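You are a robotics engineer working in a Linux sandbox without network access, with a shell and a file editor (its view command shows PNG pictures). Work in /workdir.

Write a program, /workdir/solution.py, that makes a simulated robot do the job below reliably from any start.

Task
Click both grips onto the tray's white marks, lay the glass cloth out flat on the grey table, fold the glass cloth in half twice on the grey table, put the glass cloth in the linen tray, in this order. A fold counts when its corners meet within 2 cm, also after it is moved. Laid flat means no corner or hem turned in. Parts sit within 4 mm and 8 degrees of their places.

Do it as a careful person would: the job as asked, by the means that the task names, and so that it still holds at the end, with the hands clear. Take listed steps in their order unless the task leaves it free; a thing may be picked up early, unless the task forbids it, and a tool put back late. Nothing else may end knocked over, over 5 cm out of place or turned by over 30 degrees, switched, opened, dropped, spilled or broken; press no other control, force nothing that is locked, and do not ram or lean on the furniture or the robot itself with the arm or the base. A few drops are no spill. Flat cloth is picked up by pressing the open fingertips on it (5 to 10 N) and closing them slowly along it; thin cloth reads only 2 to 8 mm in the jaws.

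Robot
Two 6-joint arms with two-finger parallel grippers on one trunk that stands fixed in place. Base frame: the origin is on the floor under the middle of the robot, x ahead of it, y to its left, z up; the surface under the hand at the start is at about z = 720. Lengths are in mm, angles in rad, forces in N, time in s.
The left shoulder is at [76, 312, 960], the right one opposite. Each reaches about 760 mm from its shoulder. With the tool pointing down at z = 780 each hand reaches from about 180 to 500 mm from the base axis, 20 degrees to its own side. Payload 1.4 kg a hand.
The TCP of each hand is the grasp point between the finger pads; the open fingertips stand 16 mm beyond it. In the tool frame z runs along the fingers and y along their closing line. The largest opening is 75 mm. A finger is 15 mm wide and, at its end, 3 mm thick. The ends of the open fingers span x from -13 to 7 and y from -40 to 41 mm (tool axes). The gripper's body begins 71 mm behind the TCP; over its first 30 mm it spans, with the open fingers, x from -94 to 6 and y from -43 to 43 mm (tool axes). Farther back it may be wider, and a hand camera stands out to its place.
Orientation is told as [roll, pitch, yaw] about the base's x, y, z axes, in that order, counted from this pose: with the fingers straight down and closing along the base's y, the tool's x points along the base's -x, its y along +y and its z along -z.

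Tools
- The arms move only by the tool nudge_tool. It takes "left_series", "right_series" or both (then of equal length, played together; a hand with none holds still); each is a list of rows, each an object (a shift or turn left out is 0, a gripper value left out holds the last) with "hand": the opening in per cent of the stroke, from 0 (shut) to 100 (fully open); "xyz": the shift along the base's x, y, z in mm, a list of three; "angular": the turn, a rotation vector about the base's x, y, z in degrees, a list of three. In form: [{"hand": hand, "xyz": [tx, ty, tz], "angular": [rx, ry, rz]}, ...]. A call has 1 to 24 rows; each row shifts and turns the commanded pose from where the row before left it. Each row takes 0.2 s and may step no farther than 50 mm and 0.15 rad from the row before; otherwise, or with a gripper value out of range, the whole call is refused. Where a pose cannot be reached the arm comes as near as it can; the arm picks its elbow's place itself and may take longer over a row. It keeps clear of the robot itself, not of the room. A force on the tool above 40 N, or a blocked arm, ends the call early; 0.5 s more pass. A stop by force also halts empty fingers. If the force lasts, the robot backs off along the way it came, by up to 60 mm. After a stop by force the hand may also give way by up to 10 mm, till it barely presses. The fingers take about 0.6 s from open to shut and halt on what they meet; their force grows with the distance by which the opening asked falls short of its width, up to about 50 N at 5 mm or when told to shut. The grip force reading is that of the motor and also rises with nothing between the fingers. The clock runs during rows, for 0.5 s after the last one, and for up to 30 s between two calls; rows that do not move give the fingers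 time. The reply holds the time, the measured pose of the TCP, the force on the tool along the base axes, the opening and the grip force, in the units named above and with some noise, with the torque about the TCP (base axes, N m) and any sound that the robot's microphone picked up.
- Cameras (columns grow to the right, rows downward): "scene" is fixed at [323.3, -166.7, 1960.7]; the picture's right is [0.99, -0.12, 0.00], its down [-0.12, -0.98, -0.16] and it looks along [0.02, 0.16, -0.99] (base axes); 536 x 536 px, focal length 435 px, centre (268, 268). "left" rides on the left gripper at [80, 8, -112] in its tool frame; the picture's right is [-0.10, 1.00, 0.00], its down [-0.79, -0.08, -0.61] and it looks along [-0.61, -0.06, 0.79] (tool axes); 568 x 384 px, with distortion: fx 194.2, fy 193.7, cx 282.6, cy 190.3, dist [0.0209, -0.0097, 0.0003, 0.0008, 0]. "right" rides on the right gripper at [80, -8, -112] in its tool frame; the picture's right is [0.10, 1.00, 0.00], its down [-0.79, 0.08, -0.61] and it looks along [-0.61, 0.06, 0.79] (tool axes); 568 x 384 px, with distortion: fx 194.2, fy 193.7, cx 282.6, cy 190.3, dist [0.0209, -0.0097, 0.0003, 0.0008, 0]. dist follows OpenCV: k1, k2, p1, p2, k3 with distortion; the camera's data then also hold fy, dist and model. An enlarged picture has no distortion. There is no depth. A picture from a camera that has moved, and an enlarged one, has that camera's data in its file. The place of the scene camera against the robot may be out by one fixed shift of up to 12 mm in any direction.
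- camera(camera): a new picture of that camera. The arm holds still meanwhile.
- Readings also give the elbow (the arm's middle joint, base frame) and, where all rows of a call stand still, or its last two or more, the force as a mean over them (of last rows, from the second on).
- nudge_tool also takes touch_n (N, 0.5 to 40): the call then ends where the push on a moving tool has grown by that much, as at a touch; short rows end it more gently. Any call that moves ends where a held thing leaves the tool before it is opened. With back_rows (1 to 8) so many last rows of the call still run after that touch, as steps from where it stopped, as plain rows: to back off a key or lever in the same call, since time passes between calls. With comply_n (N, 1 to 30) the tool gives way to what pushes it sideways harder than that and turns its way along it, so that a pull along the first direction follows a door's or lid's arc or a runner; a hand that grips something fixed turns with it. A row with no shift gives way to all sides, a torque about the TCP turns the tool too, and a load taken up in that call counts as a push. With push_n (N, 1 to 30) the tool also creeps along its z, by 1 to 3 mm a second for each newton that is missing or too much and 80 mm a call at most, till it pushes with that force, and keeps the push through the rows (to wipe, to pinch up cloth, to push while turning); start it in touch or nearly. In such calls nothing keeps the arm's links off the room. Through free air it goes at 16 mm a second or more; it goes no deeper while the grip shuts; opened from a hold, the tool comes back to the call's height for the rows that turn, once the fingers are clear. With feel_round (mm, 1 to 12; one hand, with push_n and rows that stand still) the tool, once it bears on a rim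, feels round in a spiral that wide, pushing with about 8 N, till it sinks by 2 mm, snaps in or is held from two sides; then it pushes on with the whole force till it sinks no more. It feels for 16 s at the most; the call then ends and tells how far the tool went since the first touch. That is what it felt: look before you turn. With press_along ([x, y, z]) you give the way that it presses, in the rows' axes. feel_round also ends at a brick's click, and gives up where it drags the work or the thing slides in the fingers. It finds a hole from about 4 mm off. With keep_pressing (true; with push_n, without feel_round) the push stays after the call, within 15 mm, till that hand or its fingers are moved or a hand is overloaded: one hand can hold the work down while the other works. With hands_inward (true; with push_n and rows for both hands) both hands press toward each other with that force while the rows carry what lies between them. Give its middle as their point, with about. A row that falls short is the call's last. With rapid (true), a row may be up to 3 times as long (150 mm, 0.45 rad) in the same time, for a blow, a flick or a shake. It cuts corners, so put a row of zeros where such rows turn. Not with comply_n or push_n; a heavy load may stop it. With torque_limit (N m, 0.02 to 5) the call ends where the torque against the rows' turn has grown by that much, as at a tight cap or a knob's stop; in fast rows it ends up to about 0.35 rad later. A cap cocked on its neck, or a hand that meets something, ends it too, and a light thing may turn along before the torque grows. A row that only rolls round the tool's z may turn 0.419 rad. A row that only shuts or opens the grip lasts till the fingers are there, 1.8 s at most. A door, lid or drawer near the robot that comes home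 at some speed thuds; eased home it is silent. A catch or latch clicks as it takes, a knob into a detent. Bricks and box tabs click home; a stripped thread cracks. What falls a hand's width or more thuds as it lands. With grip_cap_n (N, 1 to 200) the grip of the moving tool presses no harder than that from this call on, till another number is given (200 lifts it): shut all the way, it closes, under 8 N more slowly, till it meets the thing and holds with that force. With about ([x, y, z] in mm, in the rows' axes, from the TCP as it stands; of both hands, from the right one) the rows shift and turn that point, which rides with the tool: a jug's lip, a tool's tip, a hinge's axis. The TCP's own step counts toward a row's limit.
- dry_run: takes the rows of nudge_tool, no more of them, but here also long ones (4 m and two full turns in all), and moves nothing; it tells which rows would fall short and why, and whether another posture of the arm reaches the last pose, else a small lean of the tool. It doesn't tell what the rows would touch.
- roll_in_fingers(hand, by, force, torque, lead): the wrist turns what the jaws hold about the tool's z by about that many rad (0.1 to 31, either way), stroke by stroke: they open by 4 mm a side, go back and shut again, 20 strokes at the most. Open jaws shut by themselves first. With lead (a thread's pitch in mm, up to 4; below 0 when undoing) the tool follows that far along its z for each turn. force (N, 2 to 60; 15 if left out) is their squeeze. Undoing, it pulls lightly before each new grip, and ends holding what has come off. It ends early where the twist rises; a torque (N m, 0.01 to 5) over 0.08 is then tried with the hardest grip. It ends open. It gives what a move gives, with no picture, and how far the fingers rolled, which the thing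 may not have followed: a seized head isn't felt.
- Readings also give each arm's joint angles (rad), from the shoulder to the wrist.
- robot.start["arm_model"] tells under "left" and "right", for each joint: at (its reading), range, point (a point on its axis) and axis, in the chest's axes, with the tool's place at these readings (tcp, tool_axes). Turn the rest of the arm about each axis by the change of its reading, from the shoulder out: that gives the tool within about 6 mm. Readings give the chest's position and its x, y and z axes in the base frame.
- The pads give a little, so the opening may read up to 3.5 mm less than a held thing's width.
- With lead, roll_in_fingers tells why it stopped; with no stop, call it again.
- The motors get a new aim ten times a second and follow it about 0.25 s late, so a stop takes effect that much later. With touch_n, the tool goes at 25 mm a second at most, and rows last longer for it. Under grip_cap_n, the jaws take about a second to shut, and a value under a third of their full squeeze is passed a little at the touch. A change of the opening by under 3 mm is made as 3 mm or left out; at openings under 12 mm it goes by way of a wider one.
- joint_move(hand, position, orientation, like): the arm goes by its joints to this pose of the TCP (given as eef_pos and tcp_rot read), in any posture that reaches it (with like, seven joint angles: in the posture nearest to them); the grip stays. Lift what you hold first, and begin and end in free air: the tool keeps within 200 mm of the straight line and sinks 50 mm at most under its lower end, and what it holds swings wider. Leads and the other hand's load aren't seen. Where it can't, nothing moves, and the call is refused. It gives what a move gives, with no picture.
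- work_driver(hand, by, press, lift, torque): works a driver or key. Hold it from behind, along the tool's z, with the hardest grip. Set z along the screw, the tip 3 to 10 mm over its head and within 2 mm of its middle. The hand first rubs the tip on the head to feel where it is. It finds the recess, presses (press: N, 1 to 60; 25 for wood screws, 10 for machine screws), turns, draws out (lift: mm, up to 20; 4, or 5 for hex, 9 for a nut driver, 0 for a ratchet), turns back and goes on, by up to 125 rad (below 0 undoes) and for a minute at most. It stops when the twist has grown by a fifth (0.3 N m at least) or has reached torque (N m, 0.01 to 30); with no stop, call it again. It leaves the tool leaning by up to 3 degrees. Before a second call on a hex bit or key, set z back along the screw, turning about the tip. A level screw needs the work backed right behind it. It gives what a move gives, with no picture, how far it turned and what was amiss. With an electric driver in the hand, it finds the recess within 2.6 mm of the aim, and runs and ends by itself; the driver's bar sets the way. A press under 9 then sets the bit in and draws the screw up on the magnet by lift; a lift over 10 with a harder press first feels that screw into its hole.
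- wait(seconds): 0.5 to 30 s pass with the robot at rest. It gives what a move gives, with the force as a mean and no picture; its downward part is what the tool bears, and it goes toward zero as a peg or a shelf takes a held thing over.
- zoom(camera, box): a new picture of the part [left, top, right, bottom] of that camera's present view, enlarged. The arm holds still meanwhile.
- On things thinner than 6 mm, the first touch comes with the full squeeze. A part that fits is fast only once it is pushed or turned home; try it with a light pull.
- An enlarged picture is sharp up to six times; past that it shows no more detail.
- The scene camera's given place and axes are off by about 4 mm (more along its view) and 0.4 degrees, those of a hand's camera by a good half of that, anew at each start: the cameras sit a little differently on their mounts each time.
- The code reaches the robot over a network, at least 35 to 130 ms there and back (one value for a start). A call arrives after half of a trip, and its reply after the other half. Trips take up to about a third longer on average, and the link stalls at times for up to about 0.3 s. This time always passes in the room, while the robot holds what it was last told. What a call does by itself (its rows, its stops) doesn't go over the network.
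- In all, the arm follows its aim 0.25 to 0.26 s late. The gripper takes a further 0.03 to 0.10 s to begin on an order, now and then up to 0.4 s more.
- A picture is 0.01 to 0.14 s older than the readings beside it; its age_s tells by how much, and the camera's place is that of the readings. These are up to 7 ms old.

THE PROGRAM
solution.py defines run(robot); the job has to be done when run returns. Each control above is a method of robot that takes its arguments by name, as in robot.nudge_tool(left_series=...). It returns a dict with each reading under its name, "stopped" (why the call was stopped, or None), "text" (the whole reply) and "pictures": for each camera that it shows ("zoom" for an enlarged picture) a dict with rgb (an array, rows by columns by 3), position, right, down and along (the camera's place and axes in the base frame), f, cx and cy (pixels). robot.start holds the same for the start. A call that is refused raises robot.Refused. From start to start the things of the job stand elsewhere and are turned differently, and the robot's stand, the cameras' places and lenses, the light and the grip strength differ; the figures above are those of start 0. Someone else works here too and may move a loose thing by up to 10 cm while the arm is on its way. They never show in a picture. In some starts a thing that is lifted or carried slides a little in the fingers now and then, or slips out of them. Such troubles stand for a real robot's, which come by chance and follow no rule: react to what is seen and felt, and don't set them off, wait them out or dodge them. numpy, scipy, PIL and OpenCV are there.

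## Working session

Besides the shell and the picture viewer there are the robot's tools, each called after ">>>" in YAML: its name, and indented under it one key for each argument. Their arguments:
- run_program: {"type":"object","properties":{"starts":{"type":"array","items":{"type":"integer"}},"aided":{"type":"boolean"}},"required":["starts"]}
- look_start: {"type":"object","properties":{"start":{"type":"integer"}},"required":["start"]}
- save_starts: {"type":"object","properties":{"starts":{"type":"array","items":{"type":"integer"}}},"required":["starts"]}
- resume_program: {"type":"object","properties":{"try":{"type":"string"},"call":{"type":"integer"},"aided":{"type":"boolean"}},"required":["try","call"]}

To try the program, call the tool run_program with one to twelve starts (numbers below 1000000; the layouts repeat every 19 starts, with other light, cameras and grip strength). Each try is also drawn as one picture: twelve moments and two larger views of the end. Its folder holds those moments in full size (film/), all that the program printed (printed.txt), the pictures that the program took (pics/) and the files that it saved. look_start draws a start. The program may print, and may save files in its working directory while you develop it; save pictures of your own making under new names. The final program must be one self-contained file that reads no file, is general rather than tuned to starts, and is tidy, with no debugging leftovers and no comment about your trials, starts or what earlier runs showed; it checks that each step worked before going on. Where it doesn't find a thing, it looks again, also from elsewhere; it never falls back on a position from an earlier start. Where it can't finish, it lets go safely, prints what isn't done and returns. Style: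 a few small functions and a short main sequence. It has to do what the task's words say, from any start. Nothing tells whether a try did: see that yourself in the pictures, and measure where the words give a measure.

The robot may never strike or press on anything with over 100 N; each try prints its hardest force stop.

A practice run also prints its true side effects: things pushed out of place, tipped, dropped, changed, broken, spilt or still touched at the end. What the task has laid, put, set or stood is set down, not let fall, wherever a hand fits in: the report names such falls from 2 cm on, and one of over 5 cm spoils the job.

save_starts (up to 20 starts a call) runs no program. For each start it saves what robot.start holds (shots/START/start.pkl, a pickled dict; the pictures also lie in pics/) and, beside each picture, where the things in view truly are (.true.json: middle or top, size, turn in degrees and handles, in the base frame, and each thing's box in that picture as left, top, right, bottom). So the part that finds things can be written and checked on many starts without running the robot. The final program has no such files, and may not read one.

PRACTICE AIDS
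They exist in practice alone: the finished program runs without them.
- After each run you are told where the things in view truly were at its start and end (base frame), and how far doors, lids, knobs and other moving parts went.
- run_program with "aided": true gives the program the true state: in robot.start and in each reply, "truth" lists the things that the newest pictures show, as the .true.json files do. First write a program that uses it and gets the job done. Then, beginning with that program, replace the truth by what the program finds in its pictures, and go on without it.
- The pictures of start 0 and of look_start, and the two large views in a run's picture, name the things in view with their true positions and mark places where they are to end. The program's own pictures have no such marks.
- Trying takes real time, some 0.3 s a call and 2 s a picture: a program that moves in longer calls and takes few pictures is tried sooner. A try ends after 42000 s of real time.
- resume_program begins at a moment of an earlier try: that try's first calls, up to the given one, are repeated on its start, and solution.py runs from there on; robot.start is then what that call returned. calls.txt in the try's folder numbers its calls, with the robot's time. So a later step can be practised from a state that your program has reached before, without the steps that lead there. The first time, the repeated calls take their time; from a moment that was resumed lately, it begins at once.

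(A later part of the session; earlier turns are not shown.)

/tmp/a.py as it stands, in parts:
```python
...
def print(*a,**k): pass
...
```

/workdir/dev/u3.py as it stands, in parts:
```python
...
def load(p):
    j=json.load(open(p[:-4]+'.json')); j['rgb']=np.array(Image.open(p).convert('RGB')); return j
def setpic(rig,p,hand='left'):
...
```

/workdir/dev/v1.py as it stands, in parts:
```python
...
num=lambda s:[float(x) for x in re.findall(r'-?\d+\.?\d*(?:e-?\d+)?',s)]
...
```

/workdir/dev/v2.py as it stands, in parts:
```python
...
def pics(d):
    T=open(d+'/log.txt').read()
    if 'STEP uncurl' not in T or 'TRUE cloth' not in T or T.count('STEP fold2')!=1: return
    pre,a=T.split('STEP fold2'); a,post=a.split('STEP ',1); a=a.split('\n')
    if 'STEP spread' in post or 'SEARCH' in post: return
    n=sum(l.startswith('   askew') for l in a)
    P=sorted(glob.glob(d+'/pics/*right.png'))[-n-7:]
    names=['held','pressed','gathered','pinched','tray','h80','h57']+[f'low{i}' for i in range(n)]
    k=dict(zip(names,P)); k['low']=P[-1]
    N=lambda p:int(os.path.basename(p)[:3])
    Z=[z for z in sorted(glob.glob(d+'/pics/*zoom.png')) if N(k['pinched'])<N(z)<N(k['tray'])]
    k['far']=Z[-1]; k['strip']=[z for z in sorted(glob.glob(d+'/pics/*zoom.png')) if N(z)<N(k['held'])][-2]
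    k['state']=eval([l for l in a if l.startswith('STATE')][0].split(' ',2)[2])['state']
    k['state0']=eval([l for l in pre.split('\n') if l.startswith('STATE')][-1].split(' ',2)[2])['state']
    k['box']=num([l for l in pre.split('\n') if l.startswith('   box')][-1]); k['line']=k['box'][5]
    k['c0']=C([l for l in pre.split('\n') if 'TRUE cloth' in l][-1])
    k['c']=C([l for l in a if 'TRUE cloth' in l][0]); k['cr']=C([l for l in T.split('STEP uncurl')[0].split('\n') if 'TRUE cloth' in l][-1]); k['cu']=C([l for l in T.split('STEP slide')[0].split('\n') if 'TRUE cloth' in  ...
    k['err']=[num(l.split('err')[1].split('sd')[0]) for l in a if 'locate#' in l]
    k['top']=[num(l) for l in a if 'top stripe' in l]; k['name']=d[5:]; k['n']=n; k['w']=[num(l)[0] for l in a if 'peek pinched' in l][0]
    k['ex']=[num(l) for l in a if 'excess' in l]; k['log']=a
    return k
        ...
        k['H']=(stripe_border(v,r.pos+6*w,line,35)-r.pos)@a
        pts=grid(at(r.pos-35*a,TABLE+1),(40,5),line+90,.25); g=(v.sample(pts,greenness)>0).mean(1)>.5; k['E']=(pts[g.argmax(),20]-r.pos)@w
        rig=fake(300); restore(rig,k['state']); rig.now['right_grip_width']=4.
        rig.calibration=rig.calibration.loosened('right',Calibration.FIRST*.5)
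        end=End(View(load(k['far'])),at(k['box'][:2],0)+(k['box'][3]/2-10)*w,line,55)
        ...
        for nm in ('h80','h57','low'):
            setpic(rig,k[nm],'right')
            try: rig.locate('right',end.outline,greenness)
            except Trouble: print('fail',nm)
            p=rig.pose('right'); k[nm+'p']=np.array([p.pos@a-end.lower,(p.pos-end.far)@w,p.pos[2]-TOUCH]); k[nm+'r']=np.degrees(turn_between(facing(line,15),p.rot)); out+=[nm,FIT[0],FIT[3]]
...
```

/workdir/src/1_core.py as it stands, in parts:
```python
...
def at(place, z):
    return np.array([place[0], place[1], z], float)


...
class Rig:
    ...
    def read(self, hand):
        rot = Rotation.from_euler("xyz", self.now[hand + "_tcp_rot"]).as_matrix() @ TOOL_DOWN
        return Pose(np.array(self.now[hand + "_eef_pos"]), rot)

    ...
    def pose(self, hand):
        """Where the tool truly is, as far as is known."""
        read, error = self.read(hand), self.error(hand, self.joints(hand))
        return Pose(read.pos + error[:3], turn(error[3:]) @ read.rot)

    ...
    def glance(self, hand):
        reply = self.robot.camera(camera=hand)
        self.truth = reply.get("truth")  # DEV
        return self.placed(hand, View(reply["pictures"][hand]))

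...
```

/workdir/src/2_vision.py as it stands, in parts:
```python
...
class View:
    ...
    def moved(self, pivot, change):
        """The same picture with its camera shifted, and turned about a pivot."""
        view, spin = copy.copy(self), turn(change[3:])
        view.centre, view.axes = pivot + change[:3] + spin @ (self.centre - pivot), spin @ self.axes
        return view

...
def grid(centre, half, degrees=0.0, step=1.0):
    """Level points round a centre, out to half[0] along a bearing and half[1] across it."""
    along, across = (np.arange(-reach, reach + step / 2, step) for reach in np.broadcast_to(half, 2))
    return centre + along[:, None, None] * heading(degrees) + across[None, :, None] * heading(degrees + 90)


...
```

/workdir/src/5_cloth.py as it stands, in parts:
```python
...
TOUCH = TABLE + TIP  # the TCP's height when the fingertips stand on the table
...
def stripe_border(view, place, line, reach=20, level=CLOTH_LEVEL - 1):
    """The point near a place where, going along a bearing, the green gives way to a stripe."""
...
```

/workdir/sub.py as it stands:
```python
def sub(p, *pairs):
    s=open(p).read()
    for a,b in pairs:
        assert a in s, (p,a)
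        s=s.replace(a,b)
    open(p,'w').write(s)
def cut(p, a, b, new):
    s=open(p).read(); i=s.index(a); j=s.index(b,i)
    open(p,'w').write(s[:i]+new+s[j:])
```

View /workdir/v2.png

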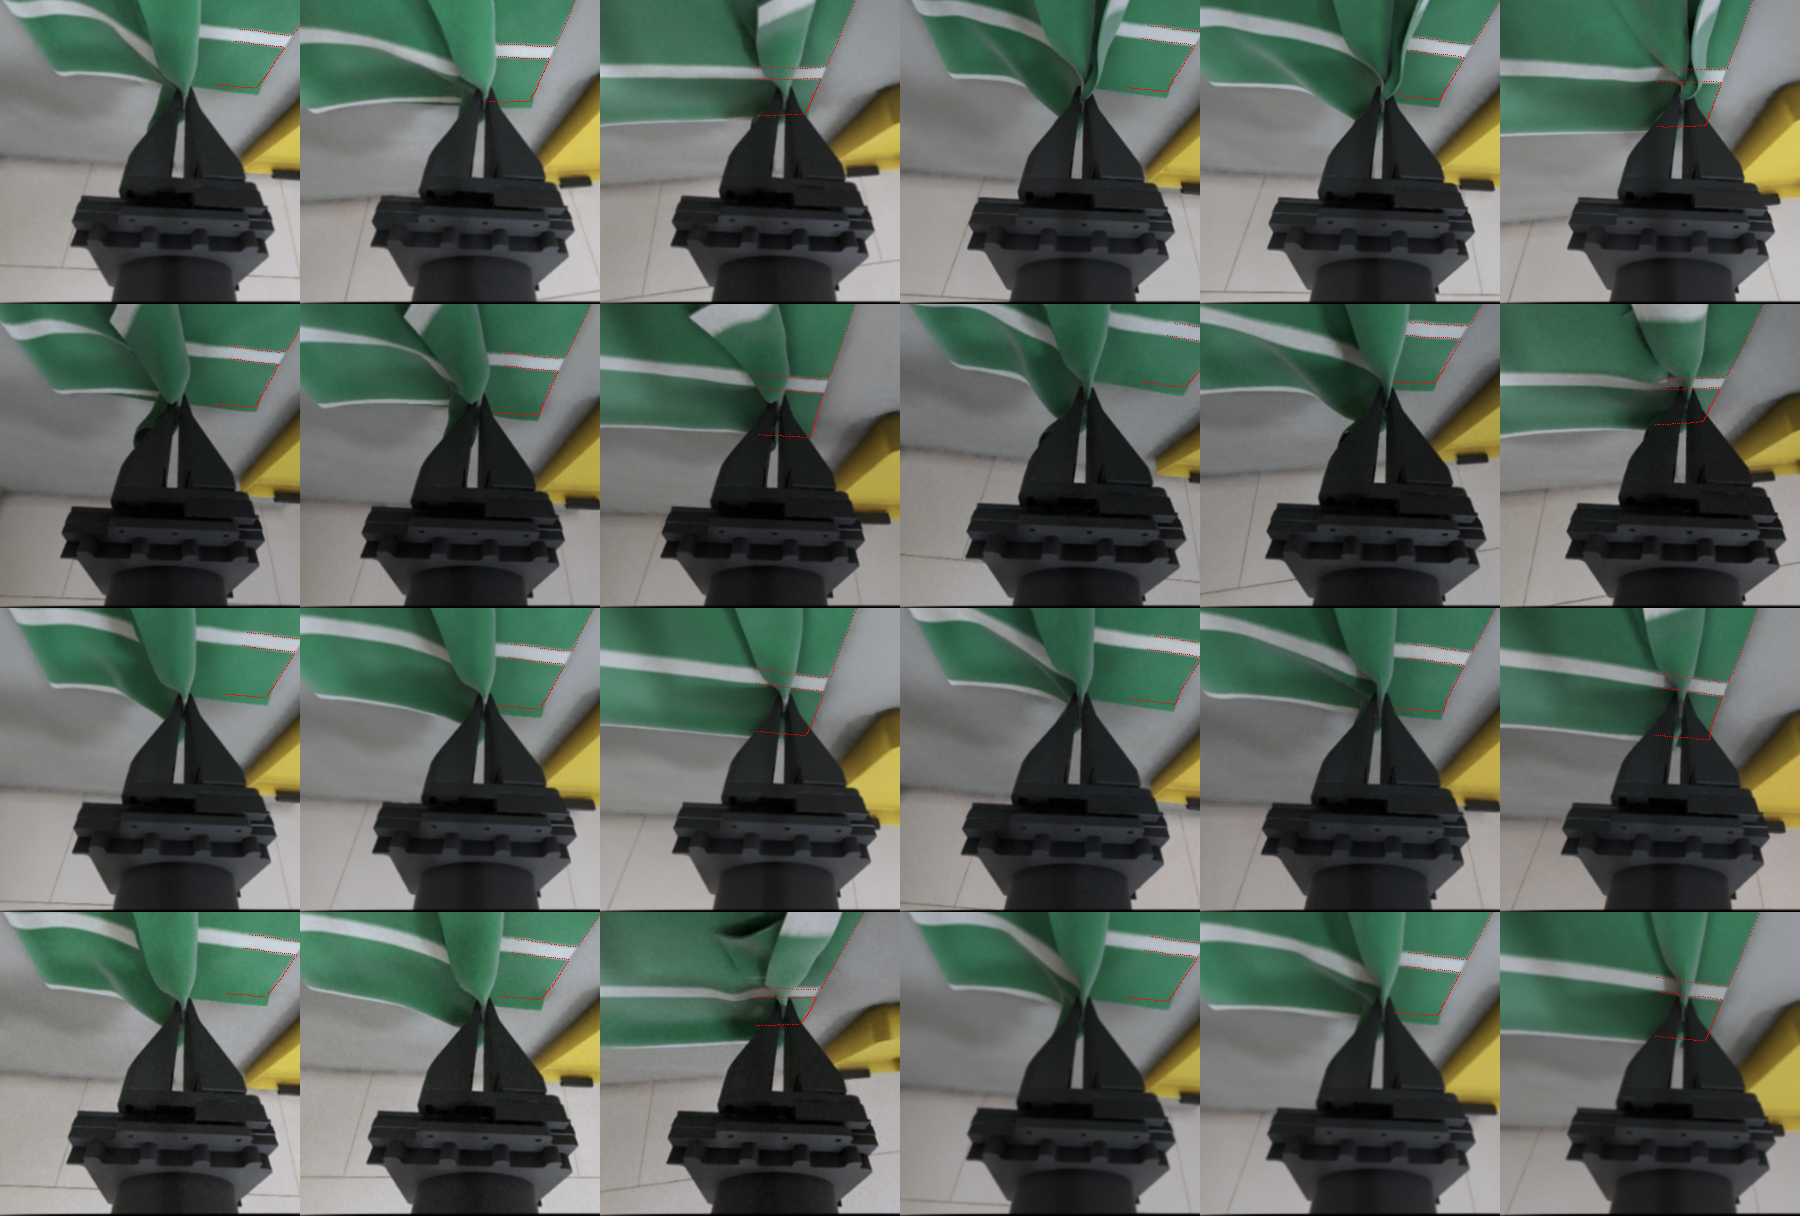

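```bash
cd /workdir; python3 dev/v2.py 171 177 185 187 > v2.txt 2>&1; grep -c pred v2.txt; head -16 v2.txt | cut -c1-220; cat > dev/v3.py <<'EOF'
import pickle,numpy as np
np.set_printoptions(precision=2,suppress=True,linewidth=200)
K=pickle.load(open('/workdir/v2.pkl','rb'))
K=[k for k in K if not k['name'].startswith('171')]
F=dict(x=lambda k:k['lowp'][0],y=lambda k:k['lowp'][1],z=lambda k:k['lowp'][2],H=lambda k:k['H'],E=lambda k:k['E'],tilt=lambda k:k['lowr'][0],lean=lambda k:k['lowr'][1],n=lambda k:k['n']>1,w=lambda k:k['w'],
 pred=lambda k:k['lowp'][0]+k['H'],s5=lambda k:k['top'][-1][5],s0=lambda k:k['top'][-1][0],m=lambda k:(k['c0'][1]-k['c0'][0])[0],m2=lambda k:(k['c0'][2]-k['c0'][3])[0],ex=lambda k:k['ex'][-1][1],ex0=lambda k:k['ex'][0][1],
 l0=lambda k:(k['c0'][0]-k['c0'][1])[1],l3=lambda k:(k['c0'][3]-k['c0'][2])[1])
def fit(y,names,show=False):
    Y=np.array([y(k) for k in K]); A=np.array([[F[n](k) for n in names]+[1] for k in K],float); c=np.linalg.lstsq(A,Y,rcond=None)[0]; r=Y-A@c
    print(names,c,'sd',round(np.sqrt((r**2).sum()/(len(r)-len(c))),2))
    if show: print([(k['name'][9:],round(x)) for k,x in zip(K,r)])
if __name__=='__main__':
  for t in ('T','T3'):
    print(t)
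    for n in ([],['pred'],['x','H'],['pred','lean'],['x','H','lean'],['pred','lean','z'],['pred','lean','m'],['pred','lean','m','m2'],['pred','lean','s5'],['pred','lean','n']): fit(lambda k:k[t],n,n==['pred','lean'])
  print('L')
  for n in ([],['y'],['y','z'],['y','tilt'],['y','E'],['y','tilt','E'],['y','tilt','E','n'],['y','tilt','E','n','z'],['y','tilt','E','n','w'],['y','tilt','E','n','ex'],['y','tilt','E','n','l0']): fit(lambda k:k['L'],n,n==['y','tilt','E','n'])
EOF
python3 dev/v3.py
```

```text
0
Traceback (most recent call last):
  File "/workdir/dev/v2.py", line 37, in <module>
    K=[k for r in sys.argv[1:] for d in sorted(glob.glob(f'runs/{r}_start*')) if (k:=pics(d))]
                                                                                     ~~~~^^^
  File "/workdir/dev/v2.py", line 13, in pics
    k['far']=Z[-1]; k['strip']=[z for z in sorted(glob.glob(d+'/pics/*zoom.png')) if N(z)<N(k['held'])][-2]
             ~^^^^
IndexError: list index out of range
T
[] [12.42] sd 5.25
['pred'] [ 0.57 10.23] sd 4.4
['x', 'H'] [0.63 0.08 8.05] sd 4.19
['pred', 'lean'] [ 0.84 -0.48  7.53] sd 3.89
[('105', 3), ('106', 2), ('107', 3), ('108', -5), ('109', 1), ('110', -3), ('111', 5), ('113', 1), ('103', -1), ('104', 0), ('112', 5), ('114', 2), ('115', -1), ('116', 3), ('118', -1), ('119', -1), ('500', -2), ('506', -1), ('511', -12), ('128', -5), ('129', 3), ('130', -6), ('131', -3), ('132', -1), ('133', 3), ('134', -2), ('135', 5), ('136', 2), ('137', 4), ('138', 3)]
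['x', 'H', 'lean'] [ 1.01  0.17 -0.62  3.38] sd 3.18
['pred', 'lean', 'z'] [ 0.82 -0.47 -0.1   9.15] sd 3.94
['pred', 'lean', 'm'] [ 0.87 -0.49  0.16  5.83] sd 3.92
['pred', 'lean', 'm', 'm2'] [ 0.87 -0.5   0.16  0.06  5.25] sd 3.99
['pred', 'lean', 's5'] [ 0.77 -0.39  1.18 19.8 ] sd 3.4
['pred', 'lean', 'n'] [ 0.68 -0.39  3.15  6.43] sd 3.68
T3
[] [6.49] sd 5.07
['pred'] [0.66 3.94] sd 3.78
['x', 'H'] [0.71 0.24 2.07] sd 3.6
['pred', 'lean'] [ 0.9  -0.43  1.52] sd 3.29
[('105', 2), ('106', 8), ('107', 2), ('108', -6), ('109', 0), ('110', -2), ('111', 6), ('113', -1), ('103', -2), ('104', 1), ('112', 2), ('114', 0), ('115', 1), ('116', 2), ('118', 0), ('119', -2), ('500', 1), ('506', -3), ('511', -3), ('128', -4), ('129', 1), ('130', -4), ('131', -6), ('132', 0), ('133', 0), ('134', -1), ('135', 1), ('136', 4), ('137', 2), ('138', 2)]
['x', 'H', 'lean'] [ 1.05  0.32 -0.55 -2.07] sd 2.66
['pred', 'lean', 'z'] [ 0.89 -0.42 -0.09  2.96] sd 3.33
['pred', 'lean', 'm'] [ 0.95 -0.45  0.25 -1.21] sd 3.21
['pred', 'lean', 'm', 'm2'] [ 0.93 -0.44  0.24 -0.13  0.09] sd 3.27
['pred', 'lean', 's5'] [ 0.86 -0.38  0.64  8.21] sd 3.17
['pred', 'lean', 'n'] [ 0.75 -0.34  2.97  0.49] sd 3.06
L
[] [4.05] sd 6.07
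['y'] [ 0.61 29.46] sd 5.1
['y', 'z'] [ 0.7   0.22 29.45] sd 5.12
['y', 'tilt'] [ 0.5   0.76 22.46] sd 4.32
['y', 'E'] [ 0.49 -1.26  3.95] sd 4.87
['y', 'tilt', 'E'] [ 0.42  0.69 -0.9   4.8 ] sd 4.21
['y', 'tilt', 'E', 'n'] [ 0.52  0.7  -0.54  5.18 11.55] sd 3.37
[('105', 2), ('106', -3), ('107', 5), ('108', -2), ('109', 1), ('110', -7), ('111', 2), ('113', 1), ('103', -3), ('104', 1), ('112', 1), ('114', -1), ('115', 1), ('116', 6), ('118', 4), ('119', -1), ('500', -3), ('506', -1), ('511', 1), ('128', -1), ('129', -1), ('130', 2), ('131', -3), ('132', 2), ('133', 1), ('134', 2), ('135', 4), ('136', -7), ('137', -3), ('138', -3)]
['y', 'tilt', 'E', 'n', 'z'] [ 0.56  0.69 -0.47  5.25  0.08 12.97] sd 3.43
['y', 'tilt', 'E', 'n', 'w'] [ 0.44  0.7  -0.38  5.11 -3.02 24.17] sd 3.11
['y', 'tilt', 'E', 'n', 'ex'] [ 0.48  0.67 -0.62  5.09 -0.14  9.17] sd 3.42
['y', 'tilt', 'E', 'n', 'l0'] [ 0.51  0.71 -0.54  5.13 -0.2  11.8 ] sd 3.42
```

```bash
cd /workdir && python3 - <<'EOF'
from sub import *
sub('dev/v2.py',("""            setpic(rig,k[nm],'right')
""","""            setpic(rig,k[nm],'right')
            p=rig.pose('right'); k[nm+'q']=np.array([p.pos@a-end.lower,(p.pos-end.far)@w,p.pos[2]-TOUCH])
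"""),("""    k['ex']=""","""    k['shut']=[num(l) for l in a if l.startswith('      shut')][0]
    k['ex']="""),
("""        pts=grid(at(r.pos-35*a""","""        setpic(rig,k['pinched'],'right'); r2=rig.read('right'); v2=rig.glance('right').moved(r2.pos,ch)
        k['H2']=np.array([(stripe_border(v2,r2.pos+b*w,line,35)-r2.pos)@a for b in (40,70,100,130)]); k['H1']=np.array([(stripe_border(v,r.pos+b*w,line,35)-r.pos)@a for b in (40,70,100,130)])
        pts=grid(at(r.pos-35*a"""))
EOF
python3 dev/v2.py 177 185 187 > v2.txt 2>&1; cat > dev/v4.py <<'EOF'
exec(open('/workdir/dev/v3.py').read().split("\nif __name")[0])
F.update(q=lambda k:k['lowq'][0],qy=lambda k:k['lowq'][1],sx=lambda k:k['shut'][0],sy=lambda k:k['shut'][1],sz=lambda k:k['shut'][2],H2=lambda k:np.polyfit([70,100,130],k['H2'][1:],1)[1],H70=lambda k:k['H2'][1],H100=lambda k:k['H2'][2],drag=lambda k:k['lowp'][0]-k['lowq'][0])
for k in K: print(k['name'],round(k['H'],1),k['H1'],k['H2'],k['shut'],k['lowp'],k['lowq'],round(k['T']),round(k['T3']))
K=[k for k in K if k['name'][-3:] not in('511','106')]
for t in (lambda k:(k['T']+k['T3'])/2,):
    for n in ([],['x','lean'],['q','lean'],['x','lean','drag'],['x','H','lean'],['x','H','lean','sx'],['x','H2','lean'],['x','H70','lean'],['x','H100','lean'],['x','H','lean','drag'],['x','H','lean','tilt'],['x','H','lean','s5'],['x','H','lean','z']): fit(t,n,n==['x','lean'])
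for n in (['qy','tilt','n'],['y','tilt','n'],['y','tilt','n','lean'],['y','tilt','n','sy'],['y','tilt','n','sz'],['y','tilt','n','w'],['y','tilt','n','ex0']): fit(lambda k:k['L'],n)
EOF
python3 dev/v4.py
```

```text
177_start105 -5.3 [-7.   -7.   -7.75 -8.5 ] [ 3.25 -0.25 -3.   -3.25] [1.6, 2.6, 2.3] [  5.29 -35.92  14.02] [  4.33 -34.35  14.38] 15 8
177_start106 -1.0 [-2.5  -1.75 -2.75 -4.  ] [ 5.5   2.25  0.25 -0.25] [1.4, 2.2, 2.9] [  7.22 -37.81  13.52] [  1.24 -36.07  12.91] 15 16
177_start107 -5.3 [-6.75 -6.5  -7.   -7.75] [-2.   -1.25 -1.25 -1.25] [4.0, 1.5, 2.2] [  9.63 -36.99  11.08] [ 10.65 -34.99  11.48] 14 7
177_start108 1.2 [-2.   -3.25 -4.5  -6.75] [1.25 1.   0.75 0.75] [2.5, 3.3, 3.0] [  0.49 -35.12   9.29] [-14.09 -40.52  21.08] 9 2
177_start109 -9.2 [-10.5   -8.5  -11.   -11.75] [-5.25 -5.75 -7.   -7.  ] [2.9, 0.7, 3.2] [ 12.04 -31.2   12.78] [ 12.24 -29.52  13.23] 11 4
177_start110 -1.7 [-3.   -2.75 -3.75 -4.25] [2.25 2.5  2.5  2.5 ] [1.6, 2.8, 3.5] [  9.75 -32.97   7.83] [  7.56 -30.59   8.75] 12 7
177_start111 -7.2 [ -9.25  -9.5   -9.75 -10.  ] [-2.   -3.75 -4.   -3.75] [1.6, 1.6, 3.1] [ -5.28 -33.24  11.66] [ -2.86 -31.19  12.86] 10 3
177_start113 -3.0 [-4.25 -4.5  -5.   -5.5 ] [ 6.    2.75  0.   -0.25] [2.2, 2.2, 3.7] [  8.96 -31.75  10.4 ] [  6.03 -32.01  13.03] 14 7
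185_start103 -2.7 [-4.75 -5.25 -5.75 -6.5 ] [0.75 1.   1.25 1.25] [2.2, 0.5, 3.4] [  0.63 -45.22  24.61] [ -0.23 -45.81  22.8 ] 5 -2
185_start104 -5.7 [-7.   -7.25 -7.25 -7.5 ] [ 1.75 -3.   -4.   -4.  ] [2.3, 1.3, 3.9] [ 12.08 -43.01  19.93] [ 11.57 -44.25  18.75] 13 9
185_start112 -2.5 [-4.75 -5.5  -6.25 -8.  ] [-0.25  0.25  1.    1.75] [1.8, 1.3, 1.9] [  6.42 -45.35  18.69] [  8.05 -44.04  20.34] 22 13
185_start114 -4.2 [-5.75 -5.75 -5.75 -6.  ] [-1.   -0.75 -0.    0.5 ] [2.2, 1.0, 2.8] [ 11.71 -41.34  17.16] [ 12.58 -41.5   17.82] 16 8
185_start115 -3.0 [-4.75 -5.   -5.25 -5.5 ] [ 8.    3.5  -0.75 -2.5 ] [1.1, 1.9, 2.7] [ 11.72 -44.58  17.87] [ 14.42 -44.24  18.86] 14 10
185_start116 -6.5 [-8.25 -8.   -9.   -9.5 ] [-0.5 -2.5 -3.  -3. ] [2.2, 0.1, 3.7] [ 12.69 -44.65  20.74] [ 16.84 -43.77  21.95] 18 11
185_start118 -2.3 [-4.5  -4.25 -4.5  -4.75] [ 7.25  2.5  -1.25 -2.  ] [0.6, 2.8, 2.7] [ 10.32 -43.42  14.04] [ 13.75 -40.77  15.96] 13 8
185_start119 -1.7 [-3.5 -4.  -4.  -4.5] [0.5  0.5  1.   1.25] [2.3, 3.0, 3.7] [  3.99 -42.86  14.77] [  3.27 -44.42  13.68] 8 1
185_start500 -4.7 [-6.75 -7.5  -8.   -9.75] [-2.75 -3.5  -3.5  -3.5 ] [1.7, 3.0, 2.3] [  4.5  -42.97  25.77] [  5.38 -43.71  26.31] 12 8
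185_start506 -1.8 [-3.5 -4.  -4.  -4.5] [ 8.5   3.5  -0.25 -1.75] [0.6, 1.0, 2.5] [ 13.81 -44.72  20.06] [ 15.89 -44.11  20.32] 16 9
185_start511 -3.0 [-5.25 -6.25 -7.   -7.75] [ 0.75 -1.5  -1.5  -1.25] [1.3, 1.4, 2.3] [  4.82 -42.02  15.92] [ -2.42 -44.42  17.85] 0 2
187_start128 -2.5 [-4.75 -4.75 -5.25 -5.5 ] [-0.25  0.25  0.5   0.75] [2.7, 2.7, 3.4] [ -0.94 -46.64  23.16] [ -1.87 -47.7   21.4 ] 0 -5
187_start129 -4.8 [-6.25 -5.5  -7.25 -8.  ] [ 4.75  2.25 -0.5  -1.5 ] [1.1, 0.9, 3.6] [ 11.96 -37.66  13.98] [ 12.9  -37.14  15.67] 16 9
187_start130 2.8 [ 0.   -0.25 -1.75 -2.75] [3.   2.75 2.75 2.75] [2.0, 1.2, 2.5] [  4.7  -43.87  13.94] [  4.19 -44.29  13.78] 12 8
187_start131 0.3 [-2.25 -2.75 -3.5  -5.25] [ 0.   -0.75 -1.25 -1.75] [2.3, 2.8, 1.4] [ -7.12 -40.76  17.78] [ -6.55 -41.4   17.66] 3 -7
187_start132 -2.5 [-4.75 -5.5  -6.25 -6.75] [1.5  1.5  2.   1.75] [1.2, 1.4, 2.8] [ 10.25 -46.44  16.48] [  7.65 -45.83  16.24] 13 9
187_start133 -4.0 [-5.75 -5.75 -6.   -6.5 ] [ 0.  -0.5 -0.5 -0.5] [3.2, 1.2, 3.8] [  7.05 -42.56  16.84] [  9.84 -40.77  18.04] 13 4
187_start134 -0.3 [-2.5  -3.5  -4.25 -5.25] [1.5  0.75 1.25 1.5 ] [2.8, 0.5, 2.0] [ 10.37 -41.19  14.46] [ 10.62 -36.11  15.71] 14 9
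187_start135 -3.5 [-6.  -6.5 -7.5 -8.5] [ 7.5   2.25 -1.25 -2.75] [1.2, 2.4, 3.3] [  7.8  -44.34  16.07] [ 10.42 -42.55  17.56] 20 10
187_start136 -8.2 [-10.5  -10.25 -12.25 -12.  ] [-4.75 -4.75 -4.25 -3.75] [1.9, 2.2, 3.5] [ 10.7  -39.12  12.57] [ 13.88 -35.51  14.76] 11 7
187_start137 -3.5 [-6.   -6.25 -8.5  -9.25] [ 8.    2.75 -2.25 -4.75] [1.2, 0.3, 3.1] [ 12.89 -58.26  12.56] [ 11.12 -55.8   12.08] 20 13
187_start138 -9.0 [-10.75 -10.5  -12.25 -12.75] [-0.25 -4.   -7.   -8.25] [1.3, 1.0, 4.2] [ 12.09 -46.46  12.22] [  6.54 -43.23  12.33] 14 7
[] [9.54] sd 4.76
['x', 'lean'] [ 0.99 -0.61  0.02] sd 1.8
[('105', 0), ('107', 1), ('108', -2), ('109', -5), ('110', -1), ('111', 2), ('113', 1), ('103', 1), ('104', -1), ('112', 2), ('114', 1), ('115', 1), ('116', -1), ('118', 1), ('119', 1), ('500', -3), ('506', -1), ('128', -2), ('129', 1), ('130', -1), ('131', -1), ('132', 0), ('133', 2), ('134', 2), ('135', 2), ('136', -1), ('137', 3), ('138', -2)]
['q', 'lean'] [ 0.64 -0.46  3.24] sd 2.81
['x', 'lean', 'drag'] [ 0.97 -0.61 -0.14  0.16] sd 1.75
['x', 'H', 'lean'] [ 1.02  0.17 -0.62  0.35] sd 1.77
['x', 'H', 'lean', 'sx'] [ 1.    0.16 -0.61 -0.25  0.98] sd 1.8
['x', 'H2', 'lean'] [ 0.95  0.16 -0.62  0.02] sd 1.68
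['x', 'H70', 'lean'] [ 0.99  0.33 -0.64 -0.06] sd 1.58
['x', 'H100', 'lean'] [ 1.03  0.31 -0.65 -0.09] sd 1.64
['x', 'H', 'lean', 'drag'] [ 1.01  0.23 -0.63 -0.19  0.65] sd 1.67
['x', 'H', 'lean', 'tilt'] [ 1.    0.17 -0.73 -0.23  0.69] sd 1.71
['x', 'H', 'lean', 's5'] [ 0.97  0.25 -0.57  0.41  5.19] sd 1.71
['x', 'H', 'lean', 'z'] [ 1.01  0.16 -0.62 -0.04  1.1 ] sd 1.79
['qy', 'tilt', 'n'] [ 0.53  0.89  5.33 19.95] sd 3.53
['y', 'tilt', 'n'] [ 0.59  0.77  5.81 22.62] sd 3.44
['y', 'tilt', 'n', 'lean'] [ 0.59  0.59  5.79 -0.15 22.7 ] sd 3.46
['y', 'tilt', 'n', 'sy'] [ 0.63  0.83  5.67 -1.05 26.1 ] sd 3.37
['y', 'tilt', 'n', 'sz'] [ 0.6   0.67  5.88 -1.22 27.17] sd 3.41
['y', 'tilt', 'n', 'w'] [ 0.49  0.76  5.66 -3.34 33.12] sd 3.08
['y', 'tilt', 'n', 'ex0'] [ 0.68  0.65  5.61 -0.32 29.25] sd 3.1
```

```bash
cd /workdir && sed -e "s/rig=fake(300); restore(rig,k\['state'\])/rig=fake(300); restore(rig,k['state0'])/" -e "s/Calibration.FIRST\*.5/Calibration.SWUNG+Calibration.FIRST*.3/" -e "s/v2.pkl/v2b.pkl/; s/v2.png/v2b.png/" dev/v2.py > dev/v2b.py && python3 dev/v2b.py 177 185 187 2>&1 | cut -c1-200 | sed 's/held.*h80//'; python3 - <<'EOF'
import pickle,numpy as np
np.set_printoptions(precision=1,suppress=True,linewidth=200)
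A=pickle.load(open('/workdir/v2.pkl','rb'));B=pickle.load(open('/workdir/v2b.pkl','rb'))
for a,b in zip(A,B): print(a['name'],b['h80p']-a['h80p'],b['h57p']-a['h57p'],b['lowp']-a['lowp'],b['lowr']-a['lowr'])
EOF
```

```text
177_start105  [ 0.8 -5.1 -2.5] 297 h57 [-1.   0.2 -0.7] 302 low [ 1.1 -1.6 -0.3] 234 low [  5.3 -36.   14. ] [  7.6 -10.3  -1.1] pred 0.1 T 15 8 L 10
177_start106  [ 5.1 -7.  -3.2] 300 h57 [ 0.8 -0.4 -1.4] 314 low [ 5.5 -1.5  1. ] 286 low [  7.3 -38.   13.4] [ 8.1 -1.   0.7] pred 6.3 T 15 16 L 8
177_start107  [ 0.2 -0.  -2.8] 320 h57 [-0.2 -0.6 -1.2] 351 low [-1.5 -1.3 -0.4] 307 low [  9.7 -37.3  11. ] [ 0.8  0.5 -1.2] pred 4.4 T 14 7 L 5
   LOOSE 132 247
177_start108  [  5.1 -15.1   1.1] 262 h57 [ 1.4 -2.2 -0.4] 246 low [ 13.5   4.6 -10.4] 247 low [  0.3 -35.6   9.5] [ 10.8 -10.5   1.5] pred 1.5 T 9 2 L 13
177_start109  [ 1.9 -3.  -2. ] 300 h57 [ 0.8  0.2 -0.2] 339 low [-0.9 -0.6  0.1] 275 low [ 12.2 -31.5  12.8] [0.6 0.1 0.9] pred 3.0 T 11 4 L 5
177_start110  [  2.6 -10.1  -6.2] 320 h57 [ 1.9 -1.6 -1. ] 331 low [ 1.8 -1.7 -0.5] 266 low [  9.9 -33.1   7.6] [ 0.1 -0.7  1.3] pred 8.1 T 12 7 L 2
177_start111  [ 3.3 -6.3 -2.7] 269 h57 [ 0.3 -0.7 -0.3] 248 low [-2.4 -2.1 -1.3] 168 low [ -5.1 -32.8  11.5] [  6.7 -16.1  -0.4] pred -12.4 T 10 3 L 15
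   LOOSE 196 239
177_start113  [ 4.  -8.6 -1.9] 281 h57 [ 2.5 -1.5 -0.9] 304 low [ 3.   0.3 -2.2] 239 low [  9.  -31.8  10.5] [-0.5 -1.7  1.6] pred 6.0 T 14 7 L 5
185_start103  [  2.5 -14.4  -2.9] 309 h57 [ 1.3 -2.  -1.1] 267 low [ 3.1 -2.3 -1. ] 221 low [ -3.6 -43.5  29.6] [-3.1 -1.7 -0.7] pred -6.3 T 5 -2 L -6
185_start104  [  5.2 -13.   -1.9] 305 h57 [ 3.3 -3.3 -1.8] 314 low [ 3.1 -1.3 -0.3] 279 low [ 11.2 -41.2  21.4] [-2.1 -1.9 -0.6] pred 5.4 T 13 9 L 5
185_start112  [ 2.1 -1.6 -0.6] 276 h57 [-0.3 -0.2 -0.6] 255 low [-1.1 -4.  -1.1] 198 low [  4.4 -46.3  22.1] [  5.9 -15.2  -1.7] pred 1.9 T 22 13 L 9
185_start114  [ 4.7 -5.5 -2.2] 308 h57 [ 1.  -0.7 -0.8] 296 low [ 1.3 -1.4 -1.4] 276 low [ 10.9 -40.3  18.1] [-0.5 -0.6 -0.6] pred 6.7 T 16 8 L 5
185_start115  [ 1.9 -4.2 -0.4] 273 h57 [-0.1 -0.5 -0.2] 273 low [-0.6 -1.4 -2.1] 260 low [ 10.6 -43.8  19.2] [-1.2 -0.3 -1.1] pred 7.6 T 14 10 L 5
185_start116  [ 2.7 -5.8 -2.9] 277 h57 [-0.1 -0.6 -1.5] 270 low [-2.2 -2.1 -1.8] 264 low [ 11.5 -44.3  21.9] [ 5.9 -5.4 -0.9] pred 5.0 T 18 11 L 14
185_start118  [-1.3  0.9 -1.5] 282 h57 [-0.7  0.3 -1. ] 281 low [-2.  -2.8 -2.5] 270 low [ 10.  -43.   14.6] [-0.7  0.8 -0.6] pred 7.8 T 13 8 L 6
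185_start119  [  3.3 -13.4  -2.9] 287 h57 [ 1.5 -2.9 -1.6] 258 low [ 2.9 -1.1  0. ] 220 low [ -0.6 -42.4  19.7] [-2.3 -1.4 -1.2] pred -2.3 T 8 1 L -3
185_start500  [ 2.3 -1.1 -2.4] 279 h57 [-0.5 -0.1 -0.8] 283 low [-0.6 -0.5 -0.5] 230 low [  3.7 -42.6  26.7] [  5.8 -14.   -1.8] pred -1.1 T 12 8 L 5
185_start506  [  5.  -12.1  -3.2] 290 h57 [-0.2 -1.1 -1.8] 261 low [ 2.5 -2.5 -2.3] 279 low [ 12.  -43.   22.2] [-2.6 -1.3 -0.9] pred 10.3 T 16 9 L 2
185_start511  [ 4.5 -6.7 -2. ] 289 h57 [ 0.2 -0.7 -1.5] 252 low [ 0.9 -0.7 -0.8] 110 low [ -6.5 -42.1  20.9] [ 5.9 -5.6 -1.7] pred -9.5 T 0 2 L 6
187_start128  [  4.6 -13.9  -1.1] 300 h57 [ 2.4 -2.2 -0.5] 255 low [ 2.7 -2.4  0.3] 227 low [ -6.1 -44.7  27.9] [-3.1 -2.5 -0.7] pred -8.6 T 0 -5 L -6
187_start129  [  0.9 -10.1  -2.6] 288 h57 [ 0.3 -0.8 -1. ] 277 low [ 2.1 -2.1 -3. ] 255 low [ 11.4 -36.9  14.5] [-0.8 -1.1 -0.2] pred 6.7 T 16 9 L 5
187_start130  [ 6.3 -9.9 -5.3] 310 h57 [ 4.3 -2.3 -2.1] 303 low [ 2.8 -1.3 -0.2] 269 low [  3.9 -43.3  14.2] [  6.3 -11.1  -1.9] pred 6.7 T 12 8 L 5
187_start131  [ 1.8 -2.8 -1.7] 282 h57 [ 0.1 -0.2 -0.5] 271 low [ 0.3 -1.  -0.7] 200 low [-10.5 -41.2  21.3] [  5.6 -10.1  -1. ] pred -10.2 T 3 -7 L 2
187_start132  [  7.8 -14.6  -3.4] 301 h57 [ 3.5 -3.2 -2. ] 271 low [ 5.8 -3.  -1.2] 281 low [  8.9 -45.   18.2] [-1.7 -2.6 -0.5] pred 6.4 T 13 9 L 3
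187_start133  [-1.9 -1.1 -1.2] 283 h57 [-0.6  0.5 -0.8] 283 low [-1.2 -2.3 -2.4] 264 low [  6.4 -42.1  17.8] [-0.9  0.4 -0.5] pred 2.4 T 13 4 L 4
187_start134  [-4.7  4.   0.2] 277 h57 [-2.6  2.3 -1. ] 300 low [-0.6 -4.5 -1.4] 302 low [ 10.5 -41.5  14.6] [ 0.3  1.3 -0. ] pred 10.2 T 14 9 L 7
187_start135  [ 2.5 -6.7 -1.9] 280 h57 [ 0.2 -0.7 -0.9] 268 low [-1.  -3.8 -2.6] 233 low [  6.2 -44.6  17.9] [ -0.8 -10.   -0.8] pred 2.7 T 20 10 L 7
187_start136  [-5.3 -1.4 -2.6] 301 h57 [-1.1 -0.4 -0.9] 327 low [-3.9 -3.  -2.3] 249 low [ 10.8 -39.5  12.4] [ 7.2  1.3 -0.5] pred 2.6 T 11 7 L 3
187_start137  [ 3.2 -7.  -1.5] 284 h57 [ 0.4 -0.6 -0.4] 285 low [ 1.5 -2.2  0. ] 284 low [ 12.6 -58.2  13.2] [-2.6 -2.1 -1.3] pred 9.1 T 20 13 L -11
187_start138  [ 2.5 -5.4 -2.2] 314 h57 [ 0.8  0.2 -0.2] 344 low [ 4.1 -2.3  0.4] 331 low [ 12.4 -47.2  11.5] [ 0.6 -0.3  0.4] pred 3.4 T 14 7 L -9
177_start105 [-0.  -0.1 -0.1] [-0.  -0.1 -0.1] [ 0.  -0.1 -0. ] [ 0.1  0.  -0. ]
177_start106 [ 0.9 -0.5 -1. ] [ 0.6 -0.3 -0.7] [ 0.1 -0.2 -0.1] [0.5 0.1 0.3]
177_start107 [ 0.6 -1.1 -0.2] [ 0.4 -0.8 -0.1] [ 0.1 -0.3 -0.1] [0.4 0.4 0.1]
177_start108 [ 1.1  0.3 -1.6] [ 1.1  0.3 -1.2] [-0.2 -0.5  0.2] [0.5 0.3 0.2]
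177_start109 [ 1.3 -1.6 -0.6] [ 0.9 -1.1 -0.5] [ 0.2 -0.3 -0. ] [0.6 0.6 0.3]
177_start110 [ 1.1 -1.1 -0.6] [ 0.6 -0.7 -0.5] [ 0.1 -0.1 -0.2] [0.6 0.2 0.3]
177_start111 [ 0.3  0.5 -0.4] [ 0.3  0.5 -0.3] [ 0.2  0.4 -0.2] [ 0.2 -0.2  0.3]
177_start113 [ 0.5  0.2 -0.2] [ 0.3  0.  -0.2] [ 0.  -0.1  0.1] [0.1 0.1 0.1]
185_start103 [-4.9  5.9  9.8] [-5.7  4.3  7.7] [-4.2  1.7  5. ] [-3.6 -1.6 -0.7]
185_start104 [-3.6  6.2  5.9] [-2.6  4.   3.3] [-0.9  1.8  1.5] [-2.7 -1.3 -0.6]
185_start112 [-3.1  1.2  3.7] [-2.5  1.2  2.4] [-2.  -0.9  3.4] [-1.4 -0.8 -0.6]
185_start114 [-2.6  3.6  2.9] [-2.1  2.6  1.8] [-0.8  1.1  0.9] [-1.8 -1.2 -0.6]
185_start115 [-2.2  3.1  3.3] [-2.   2.2  2.6] [-1.1  0.8  1.3] [-1.7 -1.  -0.5]
185_start116 [-3.4  2.3  4. ] [-2.5  1.3  2.5] [-1.2  0.4  1.1] [-1.2 -0.9 -0.7]
185_start118 [-1.1  1.4  2.2] [-0.7  1.1  1.3] [-0.3  0.4  0.5] [-0.7 -0.3 -0.2]
185_start119 [-5.9  4.9  7.5] [-6.   2.8  6.1] [-4.6  0.5  5. ] [-3.  -1.8 -0.8]
185_start500 [-2.2  2.5  2.5] [-1.2  1.1  1.3] [-0.8  0.4  1. ] [-0.8 -0.1  0.1]
185_start506 [-5.2  5.3  6.3] [-4.8  3.7  4.3] [-1.8  1.8  2.1] [-2.8 -2.1 -0.9]
185_start511 [-5.6  3.5  6.7] [-5.1  2.2  4.9] [-11.4  -0.    5. ] [-3.2 -0.3 -0.6]
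187_start128 [-6.1  7.4  8.2] [-6.2  5.1  6.3] [-5.2  2.   4.7] [-3.9 -2.1 -1. ]
187_start129 [-2.8  3.4  2.4] [-2.6  2.2  1.8] [-0.5  0.8  0.5] [-1.3 -1.3 -0.5]
187_start130 [-5.6  4.5  3.1] [-2.7  2.   1.3] [-0.8  0.6  0.2] [-1.3 -1.5 -1.2]
187_start131 [-4.   1.2  6.1] [-4.2  0.7  5.1] [-3.4 -0.4  3.5] [-1.8 -0.6 -0.3]
187_start132 [-4.5  5.8  5.1] [-3.8  3.5  3.2] [-1.4  1.4  1.7] [-2.4 -1.8 -0.8]
187_start133 [-1.7  1.5  3.2] [-1.5  1.2  2.3] [-0.7  0.5  1. ] [-1.1 -0.5 -0.3]
187_start134 [ 0.6 -0.7  0.3] [ 0.4 -0.6  0.3] [ 0.1 -0.3  0.1] [0.3 0.5 0.1]
187_start135 [-3.3  2.   3.1] [-2.9  1.3  2.4] [-1.6 -0.2  1.8] [-1.  -0.8 -0.6]
187_start136 [ 0.8 -1.1 -0.5] [ 0.7 -0.9 -0.4] [ 0.1 -0.4 -0.2] [0.5 0.4 0.2]
187_start137 [ 0.  -1.4  0.3] [-0.3 -0.4  0.9] [-0.3  0.   0.6] [-0.4 -0.4 -0.2]
187_start138 [ 1.1 -2.6 -2.1] [ 0.7 -1.9 -1.4] [ 0.3 -0.7 -0.7] [1.3 0.5 0.3]
```

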